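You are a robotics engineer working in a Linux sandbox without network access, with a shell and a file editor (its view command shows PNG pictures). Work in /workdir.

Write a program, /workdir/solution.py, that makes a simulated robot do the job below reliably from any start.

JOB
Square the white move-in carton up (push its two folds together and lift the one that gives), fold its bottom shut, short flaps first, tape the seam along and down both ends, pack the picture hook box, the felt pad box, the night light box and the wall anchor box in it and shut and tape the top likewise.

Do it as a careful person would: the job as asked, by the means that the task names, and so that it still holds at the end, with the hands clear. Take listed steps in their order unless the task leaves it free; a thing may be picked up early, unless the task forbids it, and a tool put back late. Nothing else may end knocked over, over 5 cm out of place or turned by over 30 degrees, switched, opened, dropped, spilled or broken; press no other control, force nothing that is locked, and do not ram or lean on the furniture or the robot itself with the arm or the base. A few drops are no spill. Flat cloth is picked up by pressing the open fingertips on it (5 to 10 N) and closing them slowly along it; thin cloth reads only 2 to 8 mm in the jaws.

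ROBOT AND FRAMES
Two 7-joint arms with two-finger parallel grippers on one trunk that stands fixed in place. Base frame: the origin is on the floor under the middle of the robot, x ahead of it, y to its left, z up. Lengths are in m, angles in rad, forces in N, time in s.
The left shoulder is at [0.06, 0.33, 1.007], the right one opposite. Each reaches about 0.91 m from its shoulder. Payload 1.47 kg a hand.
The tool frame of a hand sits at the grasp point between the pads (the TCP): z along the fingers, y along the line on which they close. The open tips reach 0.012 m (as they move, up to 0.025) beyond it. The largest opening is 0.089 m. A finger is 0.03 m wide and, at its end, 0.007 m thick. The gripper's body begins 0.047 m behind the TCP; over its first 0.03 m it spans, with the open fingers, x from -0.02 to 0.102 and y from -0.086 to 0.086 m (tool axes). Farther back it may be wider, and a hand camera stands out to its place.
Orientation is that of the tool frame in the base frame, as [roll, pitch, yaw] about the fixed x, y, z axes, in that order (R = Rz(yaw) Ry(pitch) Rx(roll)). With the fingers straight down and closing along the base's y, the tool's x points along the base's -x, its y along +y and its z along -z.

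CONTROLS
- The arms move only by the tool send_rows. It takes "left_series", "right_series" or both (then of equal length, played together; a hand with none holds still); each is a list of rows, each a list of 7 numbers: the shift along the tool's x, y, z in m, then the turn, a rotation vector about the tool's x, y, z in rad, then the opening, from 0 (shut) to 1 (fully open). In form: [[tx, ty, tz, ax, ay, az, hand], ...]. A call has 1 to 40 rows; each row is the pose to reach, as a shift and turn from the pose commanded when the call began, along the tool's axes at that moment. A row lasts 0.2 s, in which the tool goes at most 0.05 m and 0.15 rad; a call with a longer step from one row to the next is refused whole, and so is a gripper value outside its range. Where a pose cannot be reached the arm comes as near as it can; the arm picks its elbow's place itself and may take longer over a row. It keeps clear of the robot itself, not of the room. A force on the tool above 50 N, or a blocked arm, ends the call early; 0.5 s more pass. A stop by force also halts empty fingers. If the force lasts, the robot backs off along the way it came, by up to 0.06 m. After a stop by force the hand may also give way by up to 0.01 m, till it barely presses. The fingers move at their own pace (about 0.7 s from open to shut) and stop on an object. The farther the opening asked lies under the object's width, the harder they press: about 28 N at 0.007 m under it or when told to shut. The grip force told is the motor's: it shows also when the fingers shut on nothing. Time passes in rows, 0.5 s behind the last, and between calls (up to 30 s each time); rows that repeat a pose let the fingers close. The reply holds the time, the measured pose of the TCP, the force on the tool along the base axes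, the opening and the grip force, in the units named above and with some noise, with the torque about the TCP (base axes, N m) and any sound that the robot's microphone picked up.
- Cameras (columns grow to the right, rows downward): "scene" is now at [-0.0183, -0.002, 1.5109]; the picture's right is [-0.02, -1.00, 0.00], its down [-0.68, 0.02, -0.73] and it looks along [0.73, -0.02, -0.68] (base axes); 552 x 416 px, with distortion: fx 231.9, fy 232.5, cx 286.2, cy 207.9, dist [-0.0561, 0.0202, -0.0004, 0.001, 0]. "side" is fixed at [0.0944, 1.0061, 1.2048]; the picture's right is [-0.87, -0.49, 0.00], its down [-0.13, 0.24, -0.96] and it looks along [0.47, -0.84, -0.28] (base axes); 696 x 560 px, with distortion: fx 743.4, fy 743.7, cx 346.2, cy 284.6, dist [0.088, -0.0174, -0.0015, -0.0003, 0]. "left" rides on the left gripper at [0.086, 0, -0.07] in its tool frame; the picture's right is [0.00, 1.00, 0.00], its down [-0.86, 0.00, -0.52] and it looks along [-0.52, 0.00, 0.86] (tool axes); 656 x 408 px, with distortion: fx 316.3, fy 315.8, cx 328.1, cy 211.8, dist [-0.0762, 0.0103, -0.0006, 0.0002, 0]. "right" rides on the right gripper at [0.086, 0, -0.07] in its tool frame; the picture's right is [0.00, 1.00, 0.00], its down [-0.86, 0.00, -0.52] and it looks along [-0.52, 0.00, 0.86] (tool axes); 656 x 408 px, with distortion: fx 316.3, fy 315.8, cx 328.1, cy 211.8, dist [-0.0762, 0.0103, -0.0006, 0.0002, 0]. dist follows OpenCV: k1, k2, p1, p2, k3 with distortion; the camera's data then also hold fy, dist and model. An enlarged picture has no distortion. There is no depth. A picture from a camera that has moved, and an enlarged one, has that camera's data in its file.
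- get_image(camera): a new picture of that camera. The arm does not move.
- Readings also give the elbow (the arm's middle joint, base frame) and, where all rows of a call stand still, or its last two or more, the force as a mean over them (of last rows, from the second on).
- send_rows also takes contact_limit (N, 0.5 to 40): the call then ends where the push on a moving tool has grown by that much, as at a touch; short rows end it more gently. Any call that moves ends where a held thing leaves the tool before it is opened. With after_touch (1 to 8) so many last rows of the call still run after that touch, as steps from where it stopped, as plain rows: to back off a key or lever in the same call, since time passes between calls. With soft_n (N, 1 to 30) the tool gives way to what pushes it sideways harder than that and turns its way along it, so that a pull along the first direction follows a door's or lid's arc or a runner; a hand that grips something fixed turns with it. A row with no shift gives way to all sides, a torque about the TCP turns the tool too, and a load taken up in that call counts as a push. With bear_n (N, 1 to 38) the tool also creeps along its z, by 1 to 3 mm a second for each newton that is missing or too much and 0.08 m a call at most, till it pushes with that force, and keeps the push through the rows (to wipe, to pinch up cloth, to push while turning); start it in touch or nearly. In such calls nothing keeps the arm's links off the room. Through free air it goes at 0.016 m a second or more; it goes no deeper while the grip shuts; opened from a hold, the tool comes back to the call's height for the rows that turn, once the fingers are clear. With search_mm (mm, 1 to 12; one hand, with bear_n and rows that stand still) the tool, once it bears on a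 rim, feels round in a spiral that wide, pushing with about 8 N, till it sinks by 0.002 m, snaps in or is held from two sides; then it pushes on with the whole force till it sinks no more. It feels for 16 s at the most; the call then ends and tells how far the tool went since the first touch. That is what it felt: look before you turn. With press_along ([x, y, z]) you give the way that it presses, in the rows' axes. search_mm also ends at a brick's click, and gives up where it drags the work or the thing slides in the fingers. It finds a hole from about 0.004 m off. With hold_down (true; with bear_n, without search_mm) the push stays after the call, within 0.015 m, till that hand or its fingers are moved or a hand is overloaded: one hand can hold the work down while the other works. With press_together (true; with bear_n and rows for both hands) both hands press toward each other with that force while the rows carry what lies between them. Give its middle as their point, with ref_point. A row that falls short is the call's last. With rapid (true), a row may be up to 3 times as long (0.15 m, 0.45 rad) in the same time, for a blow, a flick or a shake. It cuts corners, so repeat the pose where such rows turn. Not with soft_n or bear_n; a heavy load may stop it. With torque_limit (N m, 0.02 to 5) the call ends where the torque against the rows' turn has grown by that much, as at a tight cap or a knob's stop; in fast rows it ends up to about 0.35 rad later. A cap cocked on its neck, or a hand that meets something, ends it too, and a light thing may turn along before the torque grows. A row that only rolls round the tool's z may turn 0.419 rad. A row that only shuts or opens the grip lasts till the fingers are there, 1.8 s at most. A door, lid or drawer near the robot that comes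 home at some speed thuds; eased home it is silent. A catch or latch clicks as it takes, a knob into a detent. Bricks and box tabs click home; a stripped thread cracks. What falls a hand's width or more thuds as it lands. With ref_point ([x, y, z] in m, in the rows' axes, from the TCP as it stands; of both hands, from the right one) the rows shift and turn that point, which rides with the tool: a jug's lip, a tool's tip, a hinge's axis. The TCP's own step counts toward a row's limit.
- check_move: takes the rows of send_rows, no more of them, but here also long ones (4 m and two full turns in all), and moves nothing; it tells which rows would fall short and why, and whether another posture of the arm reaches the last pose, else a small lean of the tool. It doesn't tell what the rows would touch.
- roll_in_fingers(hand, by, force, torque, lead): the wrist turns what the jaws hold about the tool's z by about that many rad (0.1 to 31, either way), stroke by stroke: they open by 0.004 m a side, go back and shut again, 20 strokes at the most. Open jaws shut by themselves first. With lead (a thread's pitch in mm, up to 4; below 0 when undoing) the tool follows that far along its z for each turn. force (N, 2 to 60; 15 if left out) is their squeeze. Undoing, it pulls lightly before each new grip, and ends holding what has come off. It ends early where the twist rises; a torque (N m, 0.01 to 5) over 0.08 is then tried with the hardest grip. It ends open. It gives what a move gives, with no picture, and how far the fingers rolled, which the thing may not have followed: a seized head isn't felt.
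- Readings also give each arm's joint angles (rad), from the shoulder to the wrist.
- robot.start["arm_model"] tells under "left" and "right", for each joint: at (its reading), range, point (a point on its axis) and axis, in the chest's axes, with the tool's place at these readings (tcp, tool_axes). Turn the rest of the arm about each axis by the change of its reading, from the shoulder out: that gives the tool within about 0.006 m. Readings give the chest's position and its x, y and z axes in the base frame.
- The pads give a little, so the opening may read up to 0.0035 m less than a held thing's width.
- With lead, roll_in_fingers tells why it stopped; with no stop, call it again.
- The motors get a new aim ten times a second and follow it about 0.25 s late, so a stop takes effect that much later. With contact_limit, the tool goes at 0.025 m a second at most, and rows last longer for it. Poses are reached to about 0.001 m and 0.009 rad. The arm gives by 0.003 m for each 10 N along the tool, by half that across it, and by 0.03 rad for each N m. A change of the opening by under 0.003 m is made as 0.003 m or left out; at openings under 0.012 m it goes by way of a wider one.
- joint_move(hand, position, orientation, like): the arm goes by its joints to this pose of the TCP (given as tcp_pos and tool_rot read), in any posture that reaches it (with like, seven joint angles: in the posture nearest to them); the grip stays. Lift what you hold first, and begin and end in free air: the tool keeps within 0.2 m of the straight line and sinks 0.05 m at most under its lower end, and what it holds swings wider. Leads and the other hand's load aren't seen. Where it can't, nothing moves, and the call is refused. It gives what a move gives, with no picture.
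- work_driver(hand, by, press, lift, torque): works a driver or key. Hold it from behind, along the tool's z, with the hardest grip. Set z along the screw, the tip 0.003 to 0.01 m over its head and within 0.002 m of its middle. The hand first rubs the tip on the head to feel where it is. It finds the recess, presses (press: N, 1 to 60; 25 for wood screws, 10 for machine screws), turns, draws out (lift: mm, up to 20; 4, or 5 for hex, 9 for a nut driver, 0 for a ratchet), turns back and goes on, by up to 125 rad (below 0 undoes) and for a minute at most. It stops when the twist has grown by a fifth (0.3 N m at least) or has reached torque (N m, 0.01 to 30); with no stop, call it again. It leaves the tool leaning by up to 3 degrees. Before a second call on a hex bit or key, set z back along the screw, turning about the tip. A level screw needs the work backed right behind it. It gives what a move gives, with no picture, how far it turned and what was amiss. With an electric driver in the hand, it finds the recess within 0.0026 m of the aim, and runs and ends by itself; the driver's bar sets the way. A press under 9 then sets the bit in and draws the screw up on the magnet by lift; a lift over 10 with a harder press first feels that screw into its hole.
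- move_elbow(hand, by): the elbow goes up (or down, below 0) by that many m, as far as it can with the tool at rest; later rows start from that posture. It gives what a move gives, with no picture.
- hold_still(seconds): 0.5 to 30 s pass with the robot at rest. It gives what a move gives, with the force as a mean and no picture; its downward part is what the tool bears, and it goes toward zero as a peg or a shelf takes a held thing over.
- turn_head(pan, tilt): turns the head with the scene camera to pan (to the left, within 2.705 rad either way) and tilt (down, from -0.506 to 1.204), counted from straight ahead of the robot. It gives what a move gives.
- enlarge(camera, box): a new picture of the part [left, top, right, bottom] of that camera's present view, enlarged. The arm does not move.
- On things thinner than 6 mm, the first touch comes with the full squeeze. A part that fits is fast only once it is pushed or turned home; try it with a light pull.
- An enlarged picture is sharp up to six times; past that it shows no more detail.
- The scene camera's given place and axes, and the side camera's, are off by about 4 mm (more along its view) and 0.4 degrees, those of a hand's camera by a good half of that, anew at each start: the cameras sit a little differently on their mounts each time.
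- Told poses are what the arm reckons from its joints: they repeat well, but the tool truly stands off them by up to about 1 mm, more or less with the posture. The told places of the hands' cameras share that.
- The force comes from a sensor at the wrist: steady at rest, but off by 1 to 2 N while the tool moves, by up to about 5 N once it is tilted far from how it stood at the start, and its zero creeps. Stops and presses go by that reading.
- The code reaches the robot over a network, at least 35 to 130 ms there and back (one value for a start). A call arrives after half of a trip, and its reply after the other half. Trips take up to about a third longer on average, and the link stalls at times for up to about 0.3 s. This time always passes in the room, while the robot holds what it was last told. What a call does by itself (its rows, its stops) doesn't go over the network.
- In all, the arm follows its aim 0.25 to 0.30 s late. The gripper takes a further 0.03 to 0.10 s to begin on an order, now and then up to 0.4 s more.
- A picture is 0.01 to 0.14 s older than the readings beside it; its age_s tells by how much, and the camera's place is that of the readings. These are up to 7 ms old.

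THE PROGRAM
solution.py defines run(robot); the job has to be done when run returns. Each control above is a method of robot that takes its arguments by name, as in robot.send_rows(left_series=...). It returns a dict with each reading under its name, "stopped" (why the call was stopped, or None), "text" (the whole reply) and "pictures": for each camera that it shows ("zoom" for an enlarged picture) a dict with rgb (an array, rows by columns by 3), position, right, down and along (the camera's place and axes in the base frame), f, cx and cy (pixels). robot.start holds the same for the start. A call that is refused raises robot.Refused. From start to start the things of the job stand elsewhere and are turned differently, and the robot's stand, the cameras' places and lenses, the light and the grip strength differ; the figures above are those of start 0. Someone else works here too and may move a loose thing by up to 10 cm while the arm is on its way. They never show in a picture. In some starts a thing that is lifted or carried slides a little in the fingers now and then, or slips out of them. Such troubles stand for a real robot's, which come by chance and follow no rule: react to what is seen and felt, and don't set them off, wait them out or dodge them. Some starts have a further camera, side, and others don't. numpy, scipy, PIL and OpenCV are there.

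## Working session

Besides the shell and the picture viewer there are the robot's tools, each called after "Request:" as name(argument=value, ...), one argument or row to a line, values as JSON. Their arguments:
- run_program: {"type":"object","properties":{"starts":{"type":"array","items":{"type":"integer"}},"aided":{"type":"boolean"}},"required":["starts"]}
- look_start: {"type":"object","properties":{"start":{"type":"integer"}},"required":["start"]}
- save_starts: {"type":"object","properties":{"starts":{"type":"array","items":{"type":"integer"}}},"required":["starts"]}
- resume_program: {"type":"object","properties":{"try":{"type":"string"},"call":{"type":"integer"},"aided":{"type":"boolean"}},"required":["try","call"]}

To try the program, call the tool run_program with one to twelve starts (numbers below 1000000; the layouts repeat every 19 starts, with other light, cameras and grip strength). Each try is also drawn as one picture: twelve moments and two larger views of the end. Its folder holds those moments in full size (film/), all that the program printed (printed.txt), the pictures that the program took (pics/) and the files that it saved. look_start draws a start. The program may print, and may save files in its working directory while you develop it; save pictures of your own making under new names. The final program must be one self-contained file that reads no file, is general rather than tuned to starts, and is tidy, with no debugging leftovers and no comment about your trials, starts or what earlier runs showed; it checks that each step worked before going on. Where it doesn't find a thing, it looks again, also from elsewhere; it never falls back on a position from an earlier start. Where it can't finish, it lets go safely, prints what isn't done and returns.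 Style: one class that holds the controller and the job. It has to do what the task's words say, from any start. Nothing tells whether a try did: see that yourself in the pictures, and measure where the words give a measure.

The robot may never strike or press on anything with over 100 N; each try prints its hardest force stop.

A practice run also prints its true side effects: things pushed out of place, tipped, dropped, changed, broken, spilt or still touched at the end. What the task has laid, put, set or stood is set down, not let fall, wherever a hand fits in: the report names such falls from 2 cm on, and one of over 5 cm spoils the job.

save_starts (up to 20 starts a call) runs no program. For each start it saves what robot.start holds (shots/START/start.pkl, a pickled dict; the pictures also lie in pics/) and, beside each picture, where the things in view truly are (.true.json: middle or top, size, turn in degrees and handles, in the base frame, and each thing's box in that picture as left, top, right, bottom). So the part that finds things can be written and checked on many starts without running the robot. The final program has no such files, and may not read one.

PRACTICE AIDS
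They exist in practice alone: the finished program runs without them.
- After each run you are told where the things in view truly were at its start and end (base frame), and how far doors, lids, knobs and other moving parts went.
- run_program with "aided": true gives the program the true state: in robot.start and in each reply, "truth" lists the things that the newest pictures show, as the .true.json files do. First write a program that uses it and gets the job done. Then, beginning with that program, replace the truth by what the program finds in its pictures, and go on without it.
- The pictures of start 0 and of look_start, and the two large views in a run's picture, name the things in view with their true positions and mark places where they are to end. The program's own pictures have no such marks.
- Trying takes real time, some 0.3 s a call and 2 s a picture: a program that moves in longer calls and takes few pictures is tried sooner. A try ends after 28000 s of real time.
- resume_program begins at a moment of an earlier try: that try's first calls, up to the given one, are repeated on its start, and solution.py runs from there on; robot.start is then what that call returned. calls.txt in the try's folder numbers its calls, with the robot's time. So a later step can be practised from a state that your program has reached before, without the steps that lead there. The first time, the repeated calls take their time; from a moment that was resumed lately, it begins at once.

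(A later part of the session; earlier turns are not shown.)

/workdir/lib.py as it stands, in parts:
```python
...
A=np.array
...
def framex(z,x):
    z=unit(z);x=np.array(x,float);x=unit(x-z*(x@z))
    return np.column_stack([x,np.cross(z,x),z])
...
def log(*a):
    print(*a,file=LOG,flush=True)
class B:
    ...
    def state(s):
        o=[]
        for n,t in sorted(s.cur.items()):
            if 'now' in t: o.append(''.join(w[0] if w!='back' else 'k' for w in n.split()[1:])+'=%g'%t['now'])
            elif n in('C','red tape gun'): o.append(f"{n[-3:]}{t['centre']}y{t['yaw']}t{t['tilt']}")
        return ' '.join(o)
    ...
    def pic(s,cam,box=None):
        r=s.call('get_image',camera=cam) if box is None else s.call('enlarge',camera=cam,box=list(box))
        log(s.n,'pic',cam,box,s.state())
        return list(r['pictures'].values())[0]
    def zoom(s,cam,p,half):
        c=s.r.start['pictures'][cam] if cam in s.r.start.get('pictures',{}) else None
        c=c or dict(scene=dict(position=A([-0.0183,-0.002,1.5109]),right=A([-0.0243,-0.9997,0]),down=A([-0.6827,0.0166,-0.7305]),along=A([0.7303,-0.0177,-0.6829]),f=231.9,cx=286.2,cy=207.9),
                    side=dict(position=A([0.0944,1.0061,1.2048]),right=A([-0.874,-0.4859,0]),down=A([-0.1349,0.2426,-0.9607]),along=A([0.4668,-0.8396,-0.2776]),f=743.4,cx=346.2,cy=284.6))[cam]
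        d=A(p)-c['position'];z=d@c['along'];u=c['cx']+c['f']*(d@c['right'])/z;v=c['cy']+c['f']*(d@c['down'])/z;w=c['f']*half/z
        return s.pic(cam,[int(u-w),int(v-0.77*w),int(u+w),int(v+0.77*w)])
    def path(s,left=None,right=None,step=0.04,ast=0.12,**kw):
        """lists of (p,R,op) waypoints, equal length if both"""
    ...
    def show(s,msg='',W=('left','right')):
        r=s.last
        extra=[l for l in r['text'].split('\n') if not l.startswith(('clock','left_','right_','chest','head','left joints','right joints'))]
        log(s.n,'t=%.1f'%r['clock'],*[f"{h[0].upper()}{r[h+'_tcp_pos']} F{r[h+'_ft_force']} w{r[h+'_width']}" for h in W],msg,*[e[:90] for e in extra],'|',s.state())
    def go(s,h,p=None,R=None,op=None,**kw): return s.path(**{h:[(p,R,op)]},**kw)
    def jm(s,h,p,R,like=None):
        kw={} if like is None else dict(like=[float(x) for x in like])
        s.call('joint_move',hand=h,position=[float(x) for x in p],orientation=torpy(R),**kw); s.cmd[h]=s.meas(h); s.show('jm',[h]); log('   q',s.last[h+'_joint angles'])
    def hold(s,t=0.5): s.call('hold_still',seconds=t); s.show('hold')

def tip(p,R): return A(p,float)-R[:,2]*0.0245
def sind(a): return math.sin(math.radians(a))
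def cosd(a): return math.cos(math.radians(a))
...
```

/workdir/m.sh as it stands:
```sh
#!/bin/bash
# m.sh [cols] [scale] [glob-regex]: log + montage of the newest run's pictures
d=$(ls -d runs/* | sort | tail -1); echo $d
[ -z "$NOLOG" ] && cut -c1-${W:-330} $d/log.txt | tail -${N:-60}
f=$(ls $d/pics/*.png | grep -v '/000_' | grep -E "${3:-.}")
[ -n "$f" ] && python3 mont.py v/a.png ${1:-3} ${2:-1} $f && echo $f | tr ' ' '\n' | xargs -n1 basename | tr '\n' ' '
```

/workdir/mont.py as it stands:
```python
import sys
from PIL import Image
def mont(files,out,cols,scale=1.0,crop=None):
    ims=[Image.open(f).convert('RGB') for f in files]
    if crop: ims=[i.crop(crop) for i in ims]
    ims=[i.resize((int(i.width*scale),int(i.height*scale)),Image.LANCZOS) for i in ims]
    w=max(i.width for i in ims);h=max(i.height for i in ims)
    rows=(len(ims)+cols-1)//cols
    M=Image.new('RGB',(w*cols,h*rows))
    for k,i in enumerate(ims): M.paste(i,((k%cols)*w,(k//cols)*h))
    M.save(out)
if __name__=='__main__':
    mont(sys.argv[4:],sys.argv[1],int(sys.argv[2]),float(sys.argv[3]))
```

```bash
cd /workdir; ./m.sh 2 1
```

```text
runs/005_start1
1 t=12.4 L[0.5898, -0.1014, 0.7656] F[0.0, 0.6, -0.8] w0.0 R[0.5604, -0.4993, 0.7657] F[0.2, 0.0, 0.0] w0.0  | kbf=0 kw=178 fbf=0 ftf=0 lbf=0 ltf=0 lw=2 rbf=-0 rtf=-0 rw=2 gun[0.619, -0.575, 0.769]y0.0t0
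2 t=13.2 R[0.5698, -0.4998, 0.7646] F[-0.7, -0.3, 1.3] w0.0  | kbf=0 kw=178 fbf=0 ftf=0 lbf=0 ltf=0 lw=2 rbf=-0 rtf=-0 rw=2 gun[0.619, -0.575, 0.769]y0.0t0
3 t=15.2 R[0.5696, -0.4929, 0.7658] F[-0.1, -1.0, -0.1] w0.0  right OFF 0.0129 0.009 stopped in row 7 (right hand): the force on the tool changed by as much as was asked; the  | kbf=0 kw=178 fbf=0 ftf=0 lbf=0 ltf=0 lw=2 rbf=-0 rtf=-0 rw=2 gun[0.619, -0.575, 0.769]y0.0t0
4 t=16.3 L[0.5914, -0.0974, 0.7656] F[-0.3, 1.6, -0.2] w0.0 R[0.5707, -0.4938, 0.7656] F[0.0, -0.9, 0.0] w0.0 hold | kbf=0 kw=178 fbf=0 ftf=0 lbf=0 ltf=0 lw=2 rbf=-0 rtf=-0 rw=2 gun[0.619, -0.575, 0.769]y0.0t0
5 t=17.9 R[0.5705, -0.4925, 0.7756] F[-0.2, -2.4, -0.4] w0.0  | kbf=0 kw=178 fbf=0 ftf=0 lbf=0 ltf=0 lw=2 rbf=-0 rtf=-0 rw=2 gun[0.619, -0.575, 0.769]y0.0t0
6 t=19.6 R[0.5702, -0.4908, 0.7908] F[-0.2, -2.9, -0.1] w0.0  | kbf=0 kw=178 fbf=0 ftf=0 lbf=0 ltf=0 lw=2 rbf=-0 rtf=-0 rw=2 gun[0.619, -0.575, 0.769]y0.0t0
7 t=21.2 R[0.5697, -0.484, 0.8216] F[-0.3, -7.3, 0.9] w0.0  | kbf=0 kw=178 fbf=0 ftf=0 lbf=0 ltf=0 lw=2.1 rbf=-0 rtf=-0 rw=2.1 gun[0.619, -0.575, 0.769]y0.0t0
8 t=22.8 R[0.5699, -0.4509, 0.8648] F[0.0, -3.7, 1.3] w0.0  | kbf=0 ktf=0 kw=135.8 fbf=0 ftf=0 lbf=0 ltf=0 lw=44.2 rbf=-0 rtf=-0 rw=44.2
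9 t=24.5 R[0.571, -0.3966, 0.9001] F[0.4, -5.1, 7.7] w0.0  | kbf=0 ktf=0 kw=110.8 fbf=0 ftf=0 lbf=0 ltf=0 lw=69.3 rbf=-0 rtf=-0 rw=69.3
10 t=26.1 R[0.5717, -0.347, 0.9098] F[0.8, -7.9, 12.2] w0.0  right OFF 0.0107 0.011 | kbf=0 ktf=0 kw=86.7 fbf=0 ftf=0 lbf=0 ltf=0 lw=93.3 rbf=-0 rtf=-0 rw=93.3
11 pic scene [277, 175, 425, 289] C[0.594, -0.236, 0.742]y-91.0t0 kbf=0 ktf=0 kw=85.9 fbf=0 lbf=0 ltf=0 lw=94.2 rbf=-0 rtf=-0 rw=94.2
12 t=27.9 R[0.5715, -0.3936, 0.909] F[0.0, -0.2, 0.8] w0.0  right OFF 0.0700 0.031 stops so far: 1, the hardest at 55 N stopped in row 6 (right hand): the force on the tool passed its limit at 55 N (the reading | C[0.595, -0.225, 0.742]y-92.0t0 kbf=0 ktf=0 kw=110.8 fbf=0.1 lbf=0 ltf=0 lw=69.2 rbf=-0 rtf=-0 rw=69.2
13 t=28.9 R[0.5711, -0.4575, 0.958] F[-0.1, 0.1, 0.3] w0.0  right OFF 0.0040 0.007 stops so far: 1, the hardest at 55 N | C[0.595, -0.226, 0.742]y-92.0t0 kbf=0 ktf=0 kw=140 fbf=0.1 ftf=0.1 lbf=0 ltf=0 lw=40 rbf=-0 rw=40
14 t=31.5 L[0.5913, -0.0982, 0.7657] F[0.0, 0.7, -0.9] w0.0 R[0.5708, -0.4576, 0.9574] F[-0.1, 0.1, 0.2] w0.0 hold stops so far: 1, the hardest at 55 N | C[0.595, -0.226, 0.742]y-92.0t0 kbf=0 ktf=0 kw=140 fbf=0.1 ftf=0.1 lbf=0 ltf=0 lw=40 rbf=-0 rw=40
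15 t=42.1 L[0.5913, -0.0982, 0.7657] F[0.0, 0.6, -0.9] w0.0 R[0.5708, -0.4576, 0.9574] F[0.0, 0.1, 0.2] w0.0 hold stops so far: 1, the hardest at 55 N | C[0.595, -0.226, 0.742]y-92.0t0 kbf=0 ktf=0 kw=140 fbf=0.1 ftf=0.1 lbf=0 ltf=0 lw=40 rbf=-0 rw=40
16 pic scene [277, 175, 425, 289] C[0.595, -0.226, 0.742]y-92.0t0 kbf=0 ktf=0 kw=140 fbf=0.1 ftf=0.1 lbf=0 ltf=0 lw=40 rbf=-0 rw=40
012_right.png 025_zoom.png 032_zoom.png 
```

View /workdir/v/a.png

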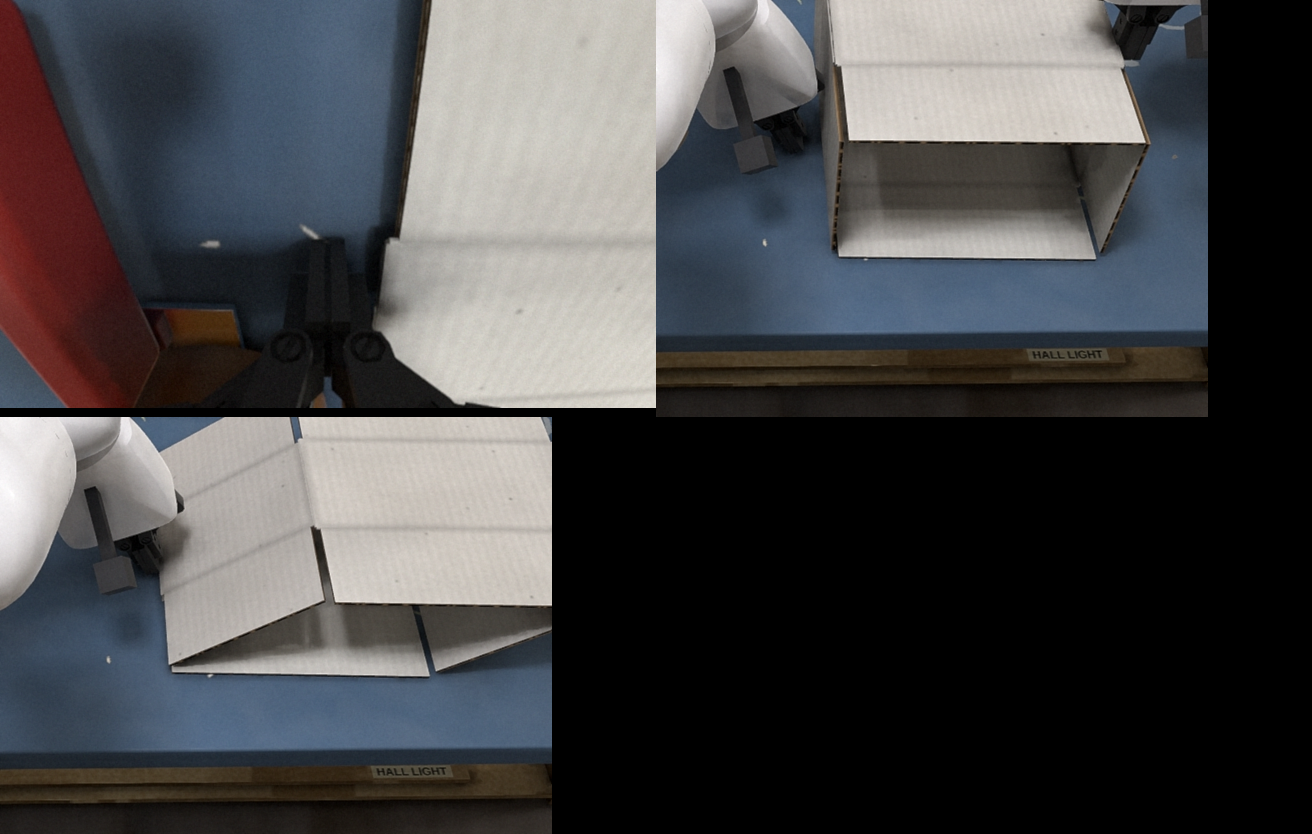

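```bash
cd /workdir
cat > e.py <<'EOF'
def run(robot):
    b=B(robot)
    cx,cy=0.595,-0.226
    b.go('left',b.cmd['left'][0]+[0,0.03,0.10])
    RL=framex([0.6,-0.35,-0.7],[0,0,1])
    b.jm('left',tip([0.42,-0.20,0.83],RL),RL)
    b.go('left',tip([0.44,-0.25,0.76],RL))
    b.go('left',tip([0.487,-0.26,0.755],RL))
    b.go('left',tip([0.487,-0.26,0.735],RL),contact_limit=3,step=0.002)
    b.go('left',b.cmd['left'][0]-[0,0,0.002])
    RR=framex([0.2,0.6,-0.75],[-1,0,0])
    b.go('right',tip([0.58,-0.50,0.88],RR),RR)
    def arc(a,r=0.135): return tip([0.58,-0.336-r*cosd(a)-0.008*sind(a),0.743+r*sind(a)-0.008*cosd(a)],RR)
    b.go('right',tip([0.58,-0.48,0.81],RR),RR)
    b.go('right',arc(34))
    b.zoom('scene',[cx,cy-0.05,0.8],0.3)
    a0=34
    for a1 in(60,90,110,None,125,None,140,None):
        if a1 is None:
            b.path(right=[(arc(a),) for a in np.linspace(a0,a0-65,8)[1:]]); a0-=65
        else:
            b.path(right=[(arc(a),) for a in np.linspace(a0,a1,8)[1:]]); a0=a1
            b.hold()
    b.zoom('scene',[cx,cy-0.05,0.8],0.3)
EOF
cat lib.py e.py > solution.py
```

```text
(no output)
```

Request:
resume_program(
  try="005_start1",
  call=25,
  aided=true,
)

```text
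start 1: the program ran to its end; ended at 76 s after 24 calls; force stops 1, the hardest at 55 N; side effects: none; picture: runs/006_start1/film.png
truly, at the start (base frame, m): picture hook box middle [0.652, 0.213, 0.766], turned -79.0 degrees; white move-in carton inside top [0.545, -0.23, 0.818], turned -90.0 degrees; felt pad box middle [0.674, 0.099, 0.763], turned -79.0 degrees; night light box middle [0.75, 0.233, 0.768], turned -79.0 degrees; wall anchor box middle [0.772, 0.119, 0.765], turned -79.0 degrees; white move-in carton left bottom flap middle [0.505, -0.195, 0.748], turned to 0.0 degrees (shut 90.0, open 0.0); white move-in carton front bottom flap middle [0.501, -0.23, 0.742], turned to 0.0 degrees (shut 90.0, open 0.0); white move-in carton left wall middle [0.59, -0.195, 0.748], turned to 2.0 degrees (shut 90.0, open 0.0); white move-in carton back bottom flap middle [0.501, -0.38, 0.751], turned to 0.0 degrees (shut 90.0, open 0.0); white move-in carton right bottom flap middle [0.505, -0.415, 0.744], turned to -0.0 degrees (shut 90.0, open 0.0); white move-in carton back wall middle [0.59, -0.38, 0.751], turned to 178.0 degrees (shut 90.0, open 0.0); white move-in carton left top flap middle [0.675, -0.195, 0.748], turned to 0.0 degrees (shut 90.0, open 0.0); white move-in carton front top flap middle [0.679, -0.23, 0.742], turned to 0.0 degrees (shut 90.0, open 0.0); white move-in carton right wall middle [0.59, -0.415, 0.744], turned to 2.0 degrees (shut 90.0, open 0.0); white move-in carton back top flap middle [0.679, -0.38, 0.751], turned to 0.0 degrees (shut 90.0, open 0.0); white move-in carton right top flap middle [0.675, -0.415, 0.744], turned to -0.0 degrees (shut 90.0, open 0.0)
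truly, at the end (base frame, m): white move-in carton middle [0.586, -0.112, 0.742], turned -78.0 degrees; picture hook box middle [0.652, 0.213, 0.766], turned -79.0 degrees; white move-in carton inside top [0.542, -0.122, 0.818], turned -78.0 degrees; felt pad box middle [0.674, 0.099, 0.763], turned -79.0 degrees; night light box middle [0.75, 0.233, 0.768], turned -79.0 degrees; wall anchor box middle [0.772, 0.119, 0.765], turned -79.0 degrees; white move-in carton back bottom flap middle [0.524, -0.253, 0.829], turned to -0.8 degrees (shut 90.0, open 0.0); white move-in carton right bottom flap middle [0.538, -0.3, 0.783], turned to -1.5 degrees (shut 90.0, open 0.0); white move-in carton front bottom flap middle [0.499, -0.131, 0.742], turned to 1.0 degrees (shut 90.0, open 0.0); white move-in carton back wall middle [0.611, -0.235, 0.828], turned to 146.5 degrees (shut 90.0, open 0.0); white move-in carton right wall middle [0.621, -0.282, 0.784], turned to 33.5 degrees (shut 90.0, open 0.0); white move-in carton left bottom flap middle [0.493, -0.082, 0.787], turned to 0.2 degrees (shut 90.0, open 0.0); white move-in carton left wall middle [0.576, -0.065, 0.787], turned to 33.5 degrees (shut 90.0, open 0.0); white move-in carton back top flap middle [0.698, -0.216, 0.828], turned to 0.0 degrees (shut 90.0, open 0.0); red tape gun middle [0.619, -0.575, 0.769], turned 0.0 degrees; white move-in carton front top flap middle [0.673, -0.094, 0.742], turned to 0.3 degrees (shut 90.0, open 0.0)
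truly, parts that move: white move-in carton left bottom flap turns from 90 (shut) to 0 (open) degrees: 0 at the start, 0 to 0.2 on the way, 0.2 at the end; white move-in carton front bottom flap turns from 90 (shut) to 0 (open) degrees: 0 at the start, 0 to 3.7 on the way, 1 at the end; white move-in carton left wall turns from 90 (shut) to 0 (open) degrees: 2 at the start, 2 to 94.2 on the way, 33.5 at the end; white move-in carton back bottom flap turns from 90 (shut) to 0 (open) degrees: 0 at the start, -0.8 to 3.9 on the way, -0.8 at the end; white move-in carton right bottom flap turns from 90 (shut) to 0 (open) degrees: -0 at the start, -4.3 to -0 on the way, -1.5 at the end; white move-in carton back wall turns from 90 (shut) to 0 (open) degrees: 178 at the start, 85.9 to 178 on the way, 146.5 at the end; white move-in carton left top flap turns from 90 (shut) to 0 (open) degrees: 0 at the start, 0 to 0 on the way, 0 at the end; white move-in carton front top flap turns from 90 (shut) to 0 (open) degrees: 0 at the start, 0 to 0.3 on the way, 0.3 at the end
```

```bash
cd /workdir; ./m.sh 2 1
```

```text
runs/006_start1
1 t=43.6 L[0.591, -0.067, 0.8661] F[-0.3, 0.7, -0.9] w0.0  stops so far: 1, the hardest at 55 N | C[0.595, -0.226, 0.742]y-92.0t0 kbf=0 ktf=0 kw=140 fbf=0.1 ftf=0.1 lbf=0 ltf=0 lw=40 rbf=-0 rw=40 gun[0.619, -0.575, 0.769]y0.0t0
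2 t=46.5 L[0.4047, -0.1908, 0.8466] F[-1.5, -0.4, -0.5] w0.0 jm stops so far: 1, the hardest at 55 N | C[0.595, -0.226, 0.742]y-92.0t0 kbf=0 ktf=0 kw=140 fbf=0.1 ftf=0.1 lbf=0 ltf=0 lw=40 rbf=-0 rw=40 gun[0.619, -0.575, 0.769]y0.0t0
   q [1.852, 0.667, -0.942, 2.128, -0.597, -0.108, 1.3]
3 t=47.7 L[0.4254, -0.2418, 0.7778] F[-1.4, -0.6, -0.5] w0.0  stops so far: 1, the hardest at 55 N | C[0.595, -0.226, 0.742]y-92.0t0 kbf=0 ktf=0 kw=140 fbf=0.1 ftf=0.1 lbf=0 ltf=0 lw=40 rbf=-0 rw=40 gun[0.619, -0.575, 0.769]y0.0t0
4 t=48.7 L[0.4721, -0.2526, 0.7732] F[-1.8, -0.6, -0.4] w0.0  stops so far: 1, the hardest at 55 N | C[0.604, -0.228, 0.742]y-93.0t0 kbf=0 ktf=0 kw=141.1 fbf=0.1 ftf=0.2 lbf=0.2 ltf=0 lw=38.9 rbf=-0 rw=38.9 gun[0.619, -0.575, 0.769]y0.0t0
5 t=50.0 L[0.4729, -0.2519, 0.7718] F[-1.1, -0.6, 0.3] w0.0  left OFF 0.0194 0.002 stops so far: 1, the hardest at 55 N stopped in row 3 (left hand): the force on the tool changed by as much as was asked; the c | C[0.604, -0.228, 0.742]y-93.0t0 kbf=0 ktf=0 kw=141.1 fbf=-0 ftf=0.2 lbf=0.2 ltf=0 lw=38.9 rbf=-0 rw=38.9 gun[0.619, -
6 t=50.8 L[0.4729, -0.2519, 0.7717] F[-2.2, 0.8, 2.6] w0.0  stops so far: 1, the hardest at 55 N | C[0.604, -0.228, 0.742]y-93.0t0 kbf=0 ktf=0 kw=141.1 fbf=-0 ftf=0.2 lbf=0.2 ltf=0 lw=38.9 rbf=-0 rw=38.9 gun[0.619, -0.575, 0.769]y0.0t0
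7 t=52.7 R[0.575, -0.5152, 0.8983] F[0.5, -0.3, 0.2] w0.0  stops so far: 1, the hardest at 55 N | C[0.604, -0.228, 0.742]y-93.0t0 kbf=0 ktf=0 kw=141.1 fbf=-0 ftf=0.2 lbf=0.2 ltf=0 lw=38.9 rbf=-0 rw=38.9 gun[0.619, -0.575, 0.769]y0.0t0
8 t=53.8 R[0.5748, -0.4949, 0.8291] F[0.0, 0.0, 0.1] w0.0  stops so far: 1, the hardest at 55 N | C[0.604, -0.228, 0.742]y-93.0t0 kbf=0 ktf=0 kw=141.1 fbf=-0 ftf=0.2 lbf=0.2 ltf=0 lw=38.9 rbf=-0 rw=38.9 gun[0.619, -0.575, 0.769]y0.0t0
9 t=54.6 R[0.5751, -0.4677, 0.8303] F[0.3, -0.1, -0.1] w0.0  stops so far: 1, the hardest at 55 N | C[0.604, -0.228, 0.742]y-93.0t0 kbf=0 ktf=0 kw=140.6 fbf=-0 ftf=0.2 lbf=0.2 ltf=0 lw=39.4 rbf=-0 rw=39.4 gun[0.619, -0.575, 0.769]y0.0t0
10 pic scene [276, 174, 424, 288] C[0.604, -0.228, 0.742]y-93.0t0 kbf=0 ktf=0 kw=140.6 fbf=-0 ftf=0.2 lbf=0.2 ltf=0 lw=39.4 rbf=-0 rw=39.4 gun[0.619, -0.575, 0.769]y0.0t0
11 t=56.7 R[0.5749, -0.4254, 0.874] F[0.3, -0.6, -1.2] w0.0  stops so far: 1, the hardest at 55 N | C[0.604, -0.228, 0.742]y-93.0t0 kbf=0.7 ktf=0 kw=117.4 fbf=0.1 ftf=0.2 lbf=0.2 ltf=0 lw=62.6 rbf=-0 rw=62.6 gun[0.619, -0.575, 0.769]y0.0t0
12 t=57.8 L[0.4732, -0.2521, 0.7717] F[-1.7, 0.3, 3.0] w0.0 R[0.5749, -0.4256, 0.8742] F[0.3, -0.2, -0.4] w0.0 hold stops so far: 1, the hardest at 55 N | C[0.604, -0.228, 0.742]y-93.0t0 kbf=0.7 ktf=0 kw=117.4 fbf=0.1 ftf=0.2 lbf=0.2 ltf=0 lw=62.6 rbf=-0 rw=62.6 gun[0.619, -0.575, 0.769]y0.0t0
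13 t=59.8 R[0.575, -0.3592, 0.897] F[0.9, -1.1, -0.5] w0.0  stops so far: 1, the hardest at 55 N | C[0.603, -0.159, 0.762]y-85.0t10 kbf=3.2 ktf=0 kw=117.3 fbf=3.7 ftf=0.2 lbf=0.2 ltf=0 lw=62.7 rbf=-0 rw=62.7 gun[0.619, -0.575, 0.769]y0.0t0
14 t=60.9 L[0.4717, -0.2521, 0.7699] F[-2.2, -0.3, 0.5] w0.0 R[0.5749, -0.3593, 0.8969] F[0.8, -0.8, -0.6] w0.0 hold stops so far: 1, the hardest at 55 N | C[0.603, -0.159, 0.762]y-85.0t10 kbf=3.2 ktf=0 kw=117.3 fbf=3.7 ftf=0.1 lbf=0.2 ltf=0 lw=62.7 rbf=-0 rw=62.7 gun[0.619, -0.575, 0.769]y0.0t0
15 t=62.9 R[0.5756, -0.3124, 0.8914] F[1.5, -2.1, 0.5] w0.0  stops so far: 1, the hardest at 55 N | C[0.581, -0.116, 0.758]y-75.0t9 kbf=3.9 ktf=0 kw=112.9 fbf=3.7 ftf=0.1 lbf=0.2 ltf=0 lw=67.1 rbf=-4.3 rw=67.1 gun[0.619, -0.575, 0.769]y0.0t0
16 t=64.0 L[0.4723, -0.2513, 0.7707] F[-1.5, 2.1, 1.7] w0.0 R[0.5755, -0.3124, 0.8914] F[1.2, -1.9, 0.0] w0.0 hold stops so far: 1, the hardest at 55 N | C[0.581, -0.116, 0.758]y-76.0t9 kbf=3.9 ktf=0 kw=112.9 fbf=3.7 ftf=0.1 lbf=0.2 ltf=0 lw=67.1 rbf=-4.3 rw=67.1 gun[0.619, -0.575, 0.769]y0.0t0
17 t=66.0 R[0.5753, -0.4528, 0.8514] F[0.0, 0.3, 0.2] w0.0  stops so far: 1, the hardest at 55 N | C[0.582, -0.12, 0.742]y-76.0t0 kbf=1.4 ktf=0 kw=140 fbf=1 ftf=0.3 lbf=0.2 ltf=0 lw=40 rbf=-1.6 rw=40 gun[0.619, -0.575, 0.769]y0.0t0
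18 t=68.0 R[0.575, -0.28, 0.877] F[-0.1, -0.1, 0.2] w0.0  stops so far: 1, the hardest at 55 N | C[0.582, -0.12, 0.742]y-76.0t0 kbf=1.4 ktf=0 kw=140 fbf=1 ftf=0.3 lbf=0.2 ltf=0 lw=40 rbf=-1.6 rw=40 gun[0.619, -0.575, 0.769]y0.0t0
19 t=69.1 L[0.4719, -0.2519, 0.7699] F[-1.7, -0.4, -0.4] w0.0 R[0.575, -0.28, 0.877] F[0.0, 0.0, 0.2] w0.0 hold stops so far: 1, the hardest at 55 N | C[0.582, -0.12, 0.742]y-76.0t0 kbf=1.4 ktf=0 kw=140 fbf=1 ftf=0.3 lbf=0.2 ltf=0 lw=40 rbf=-1.6 rw=40 gun[0.619, -0.575, 0.769]y0.0t0
20 t=71.1 R[0.5748, -0.4254, 0.8747] F[0.0, 0.1, 0.2] w0.0  stops so far: 1, the hardest at 55 N | C[0.582, -0.12, 0.742]y-76.0t0 kbf=1.4 ktf=0 kw=140 fbf=1 ftf=0.3 lbf=0.2 ltf=0 lw=40 rbf=-1.6 rw=40 gun[0.619, -0.575, 0.769]y0.0t0
21 t=73.2 R[0.5751, -0.2524, 0.8544] F[0.0, 0.0, 0.7] w0.0  stops so far: 1, the hardest at 55 N | C[0.585, -0.112, 0.742]y-78.0t0 kbf=-0.8 ktf=0 kw=146.5 fbf=1 ftf=0.3 lbf=0.2 ltf=0 lw=33.5 rbf=-1.5 rw=33.5 gun[0.619, -0.575, 0.769]y0.0t0
22 t=74.2 L[0.4719, -0.2518, 0.7699] F[-2.1, -0.3, -0.4] w0.0 R[0.5753, -0.2525, 0.8544] F[-0.2, 0.2, 0.2] w0.0 hold stops so far: 1, the hardest at 55 N | C[0.585, -0.112, 0.742]y-78.0t0 kbf=-0.8 ktf=0 kw=146.5 fbf=1 ftf=0.3 lbf=0.2 ltf=0 lw=33.5 rbf=-1.5 rw=33.5 gun[0.619, -0.575, 0.769]y0.0t0
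23 t=76.3 R[0.5749, -0.3937, 0.8901] F[-0.1, 0.4, 0.2] w0.0  stops so far: 1, the hardest at 55 N | C[0.586, -0.112, 0.742]y-78.0t0 kbf=-0.8 ktf=0 kw=146.5 fbf=1 ftf=0.3 lbf=0.2 ltf=0 lw=33.5 rbf=-1.5 rw=33.5 gun[0.619, -0.575, 0.769]y0.0t0
24 pic scene [276, 174, 424, 288] C[0.586, -0.112, 0.742]y-78.0t0 kbf=-0.8 ktf=0 kw=146.5 fbf=1 ftf=0.3 lbf=0.2 ltf=0 lw=33.5 rbf=-1.5 rw=33.5 gun[0.619, -0.575, 0.769]y0.0t0
034_zoom.png 046_zoom.png 064_zoom.png 
```

View /workdir/v/a.png

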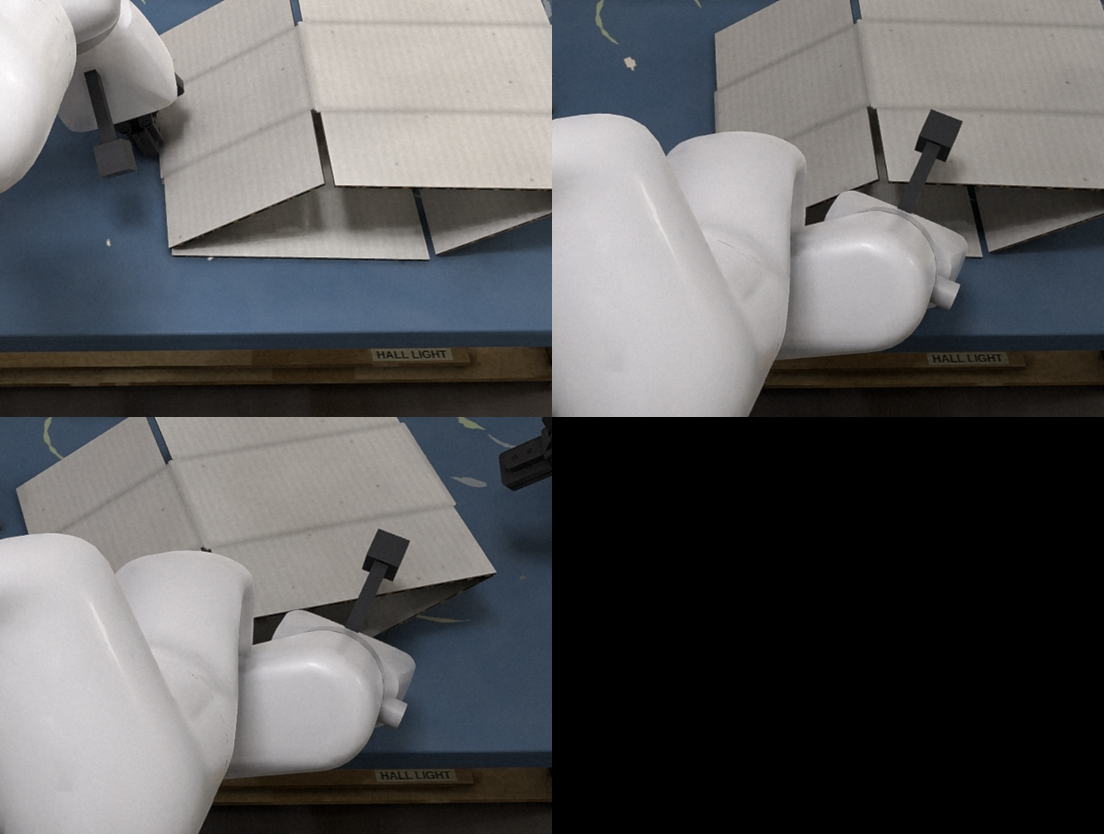

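```bash
cd /workdir; python3 - <<'EOF'
s=open('lib.py').read()
s=s.replace("'left joints','right joints'))]","'left joints','right joints','stops so far'))]")
s=s.replace("log(s.n,'pic',cam,box,s.state())","log(s.n,'pic',cam)")
s=s.replace("if 'now' in t: o.append(","if 'now' in t:\n                if abs(t['now'])>0.5 and not n.endswith(('back wall',)): o.append(")
s=s.replace("elif n in('C','red tape gun')","elif n=='C' or n=='red tape gun' and t['centre'][2]>0.7695")
open('lib.py','w').write(s)
EOF
cat > e.py <<'EOF'
def run(robot):
    b=B(robot)
    c=A([0.595,-0.226,0.742]); yaw=-92
    u=A([cosd(yaw),sind(yaw),0]); n=A([0,0,1.]); h=np.cross(n,u)
    def pose(side,a,back=0,fold=0,r=0.10,pitch=25):
        d=u*cosd(a)+n*sind(a); w=u*sind(a)-n*cosd(a)
        hinge=c+u*0.11*side+d*r-h*0.047+(n*0.002 if side>0 else n*0.004)
        f=-h*cosd(fold)-side*w*sind(fold)
        z=-f*cosd(pitch)-d*sind(pitch)
        return hinge+f*0.068-z*back, framex(z,d)
    b.path(left=[(b.cmd['left'][0]+[0,0.03,0.12],)],right=[(b.cmd['right'][0]+[0,0,0.02],)])
    b.jm('left',*pose(-1,40,0.08)); b.jm('right',*pose(1,40,0.08))
    b.path(left=[(*pose(-1,40,0.06),0.3)],right=[(*pose(1,40,0.06),0.3)])
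    b.path(left=[(*pose(-1,40),0.3)],right=[(*pose(1,40),0.3)])
    b.zoom('scene',c+[0,-0.05,0.05],0.3)
    b.path(left=[(*pose(-1,40),0)],right=[(*pose(1,40),0)])
    def shear(a0,a1):
        an=np.linspace(a0,a1,8)[1:]
        b.path(left=[pose(-1,a) for a in an],right=[pose(1,a) for a in an]); b.hold()
    shear(40,90)
    b.zoom('scene',c+[0,-0.05,0.05],0.3)
    shear(90,130)
    b.zoom('scene',c+[0,-0.05,0.05],0.3)
    shear(130,90)
    b.path(left=[(None,None,0.9)],right=[(None,None,0.9)])
    b.path(left=[pose(-1,90,0.07)],right=[pose(1,90,0.07)])
    b.hold(2)
    b.zoom('scene',c+[0,-0.05,0.05],0.3)
EOF
cat lib.py e.py > solution.py
```

```text
(no output)
```

Request:
resume_program(
  try="005_start1",
  call=25,
  aided=true,
)

```text
start 1: the program ran to its end; ended at 75 s after 19 calls; force stops 0; side effects: mk carton back bottom is still touched; mk carton right bottom is still touched; picture: runs/007_start1/film.png
truly, at the start (base frame, m): picture hook box middle [0.652, 0.213, 0.766], turned -79.0 degrees; white move-in carton inside top [0.545, -0.23, 0.818], turned -90.0 degrees; felt pad box middle [0.674, 0.099, 0.763], turned -79.0 degrees; night light box middle [0.75, 0.233, 0.768], turned -79.0 degrees; wall anchor box middle [0.772, 0.119, 0.765], turned -79.0 degrees; white move-in carton left bottom flap middle [0.505, -0.195, 0.748], turned to 0.0 degrees (shut 90.0, open 0.0); white move-in carton front bottom flap middle [0.501, -0.23, 0.742], turned to 0.0 degrees (shut 90.0, open 0.0); white move-in carton left wall middle [0.59, -0.195, 0.748], turned to 2.0 degrees (shut 90.0, open 0.0); white move-in carton back bottom flap middle [0.501, -0.38, 0.751], turned to 0.0 degrees (shut 90.0, open 0.0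); white move-in carton right bottom flap middle [0.505, -0.415, 0.744], turned to -0.0 degrees (shut 90.0, open 0.0); white move-in carton back wall middle [0.59, -0.38, 0.751], turned to 178.0 degrees (shut 90.0, open 0.0); white move-in carton left top flap middle [0.675, -0.195, 0.748], turned to 0.0 degrees (shut 90.0, open 0.0); white move-in carton front top flap middle [0.679, -0.23, 0.742], turned to 0.0 degrees (shut 90.0, open 0.0); white move-in carton right wall middle [0.59, -0.415, 0.744], turned to 2.0 degrees (shut 90.0, open 0.0); white move-in carton back top flap middle [0.679, -0.38, 0.751], turned to 0.0 degrees (shut 90.0, open 0.0); white move-in carton right top flap middle [0.675, -0.415, 0.744], turned to -0.0 degrees (shut 90.0, open 0.0)
truly, at the end (base frame, m): white move-in carton middle [0.592, -0.188, 0.744], turned -101.0 degrees; picture hook box middle [0.652, 0.213, 0.766], turned -79.0 degrees; white move-in carton inside top [0.549, -0.178, 0.821], turned -101.0 degrees; felt pad box middle [0.674, 0.099, 0.763], turned -79.0 degrees; night light box middle [0.75, 0.233, 0.768], turned -79.0 degrees; wall anchor box middle [0.772, 0.119, 0.765], turned -79.0 degrees; white move-in carton right bottom flap middle [0.484, -0.304, 0.82], turned to 0.6 degrees (shut 90.0, open 0.0); white move-in carton left bottom flap middle [0.526, -0.084, 0.817], turned to -1.4 degrees (shut 90.0, open 0.0); white move-in carton right wall middle [0.567, -0.32, 0.819], turned to 71.3 degrees (shut 90.0, open 0.0); white move-in carton back bottom flap middle [0.497, -0.216, 0.892], turned to -0.1 degrees (shut 90.0, open 0.0); white move-in carton front bottom flap middle [0.505, -0.171, 0.745], turned to 0.2 degrees (shut 90.0, open 0.0);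 white move-in carton back wall middle [0.585, -0.233, 0.891], turned to 108.7 degrees (shut 90.0, open 0.0); white move-in carton left wall middle [0.609, -0.1, 0.816], turned to 71.3 degrees (shut 90.0, open 0.0); white move-in carton right top flap middle [0.651, -0.336, 0.818], turned to -0.0 degrees (shut 90.0, open 0.0); white move-in carton back top flap middle [0.672, -0.249, 0.89], turned to 0.0 degrees (shut 90.0, open 0.0); white move-in carton left top flap middle [0.693, -0.116, 0.815], turned to 0.0 degrees (shut 90.0, open 0.0)
truly, parts that move: white move-in carton left bottom flap turns from 90 (shut) to 0 (open) degrees: 0 at the start, -2.1 to 0.4 on the way, -1.4 at the end; white move-in carton front bottom flap turns from 90 (shut) to 0 (open) degrees: 0 at the start, 0 to 0.2 on the way, 0.2 at the end; white move-in carton left wall turns from 90 (shut) to 0 (open) degrees: 2 at the start, 2 to 108.8 on the way, 71.3 at the end; white move-in carton back bottom flap turns from 90 (shut) to 0 (open) degrees: 0 at the start, -0.1 to 0 on the way, -0.1 at the end; white move-in carton right bottom flap turns from 90 (shut) to 0 (open) degrees: -0 at the start, -0.3 to 1 on the way, 0.6 at the end; white move-in carton back wall turns from 90 (shut) to 0 (open) degrees: 178 at the start, 71.2 to 178 on the way, 108.7 at the end; white move-in carton left top flap turns from 90 (shut) to 0 (open) degrees: 0 at the start, 0 to 0 on the way, 0 at the end; white move-in carton front top flap turns from 90 (shut) to 0 (open) degrees: 0 at the start, 0 to 0.4 on the way, 0.4 at the end
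```

```bash
cd /workdir; ./m.sh 3 1
```

```text
runs/007_start1
1 t=43.8 L[0.5915, -0.0678, 0.8857] F[0.2, 0.6, -0.9] w0.0 R[0.571, -0.4572, 0.9779] F[0.0, 0.0, 0.0] w0.0  | C[0.595, -0.226, 0.742]y-92.0t0 lw=40 rw=40
2 t=46.9 L[0.4073, -0.2124, 0.8318] F[-1.5, -1.3, -0.1] w0.0 jm | C[0.595, -0.226, 0.742]y-92.0t0 lw=40 rw=40
   q [1.833, 1.11, -0.723, 1.421, -0.74, 1.105, 1.236]
3 t=50.6 R[0.4004, -0.4322, 0.8296] F[0.1, -0.1, 0.2] w0.0 jm | C[0.595, -0.226, 0.742]y-92.0t0 lw=40 rw=40
   q [-0.091, 0.105, -0.775, 2.918, 1.936, 1.312, -2.054]
4 t=52.3 L[0.4257, -0.2065, 0.8268] F[-1.5, -1.5, 0.0] w0.0268 R[0.4179, -0.4263, 0.8251] F[0.1, 0.0, 0.3] w0.0268  | C[0.595, -0.226, 0.742]y-92.0t0 lw=40 rw=40
5 t=53.5 L[0.4808, -0.1888, 0.8101] F[-1.2, -1.2, 0.0] w0.0268 R[0.4733, -0.4087, 0.8086] F[0.1, 0.1, 0.4] w0.0268  | C[0.596, -0.226, 0.742]y-91.0t0 lw=40 rw=40
6 pic scene
7 t=55.8 L[0.4808, -0.1885, 0.8103] F[-1.8, 0.6, 1.0] w0.0036 R[0.4729, -0.409, 0.8083] F[0.1, -2.3, 0.1] w0.0036  | C[0.596, -0.225, 0.743]y-92.0t0 lw=39.5 rw=39.5
8 t=59.8 L[0.4842, -0.1181, 0.8454] F[-2.5, -2.0, -0.7] w0.0036 R[0.4755, -0.3413, 0.844] F[-0.1, 0.6, 0.3] w0.0036  left OFF 0.0061 0.070 right OFF 0.0094 0.084 right hand out of reach, approached as far as the arm can: row 13 (row 13: joint 5, 7 at i | C[0.597, -0.225, 0.742]y-92.0t0 lw=85.5 rw=85.5
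9 t=60.9 L[0.4845, -0.1179, 0.8452] F[-2.2, -1.9, -0.4] w0.0036 R[0.4756, -0.3414, 0.844] F[0.1, 0.9, 0.3] w0.0036 hold | C[0.597, -0.225, 0.742]y-92.0t0 lw=85.4 rw=85.4
10 pic scene
11 t=65.7 L[0.4855, -0.0822, 0.842] F[-1.9, -1.4, 1.6] w0.0036 R[0.4769, -0.3059, 0.8406] F[-1.0, -0.6, 0.7] w0.0036  left OFF 0.0395 0.400 right OFF 0.0432 0.421 right hand out of reach, approached as far as the arm can: row 4 (row 4: the arm would mee | C[0.598, -0.226, 0.743]y-92.0t0 lw=106 rbf=0.9 rw=106
12 t=66.8 L[0.4855, -0.0822, 0.8418] F[-2.1, -1.2, 2.4] w0.0036 R[0.477, -0.3057, 0.8409] F[-1.2, -0.8, 0.5] w0.0036 hold | C[0.598, -0.226, 0.743]y-92.0t0 lw=106 rbf=1 rw=106
13 pic scene
14 t=67.7 L[0.4856, -0.0757, 0.839] F[-1.3, -4.0, 4.4] w0.0048 R[0.4775, -0.3027, 0.84] F[-0.2, 2.1, 0.9] w0.0048  left OFF 0.0371 0.388 right OFF 0.0295 0.294 right hand out of reach, approached as far as the arm can: row 1 (row 1: the arm would mee | C[0.598, -0.226, 0.743]y-91.0t1 lbf=-2 lw=108.8 rw=108.8
15 t=68.8 L[0.4855, -0.0758, 0.8389] F[-1.5, -3.8, 4.3] w0.0048 R[0.4778, -0.3029, 0.84] F[0.0, 2.6, 0.7] w0.0048 hold | C[0.598, -0.226, 0.743]y-91.0t1 lbf=-2.1 lw=108.8 rw=108.8
16 t=71.2 L[0.4855, -0.0765, 0.8392] F[-2.0, -0.8, -0.5] w0.0804 R[0.4774, -0.3049, 0.8404] F[-0.2, -0.2, 0.0] w0.0796  right OFF 0.0022 0.027 left hand out of reach, approached as far as the arm can: row 1 (row 1: the arm can't take | C[0.592, -0.19, 0.743]y-100.0t1 lbf=-1.4 lw=74 rbf=0.6 rw=74
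17 t=72.6 L[0.4686, -0.0818, 0.8459] F[-2.1, -0.9, -0.4] w0.0804 R[0.4757, -0.306, 0.8414] F[-0.2, 0.0, 0.0] w0.0796  left OFF 0.0631 0.269 right OFF 0.0745 0.259 right hand out of reach, approached as far as the arm can: row 1 (row 1: the arm would mee | C[0.592, -0.188, 0.744]y-101.0t1 lbf=-1.4 lw=71.3 rbf=0.6 rw=71.3
18 t=75.2 L[0.4687, -0.0818, 0.8456] F[-2.1, -0.9, -0.3] w0.0804 R[0.4758, -0.3059, 0.8414] F[-0.2, 0.0, -0.2] w0.0796 hold | C[0.592, -0.188, 0.744]y-101.0t1 lbf=-1.4 lw=71.3 rbf=0.6 rw=71.3
19 pic scene
035_zoom.png 042_zoom.png 048_zoom.png 052_zoom.png 059_zoom.png 
```

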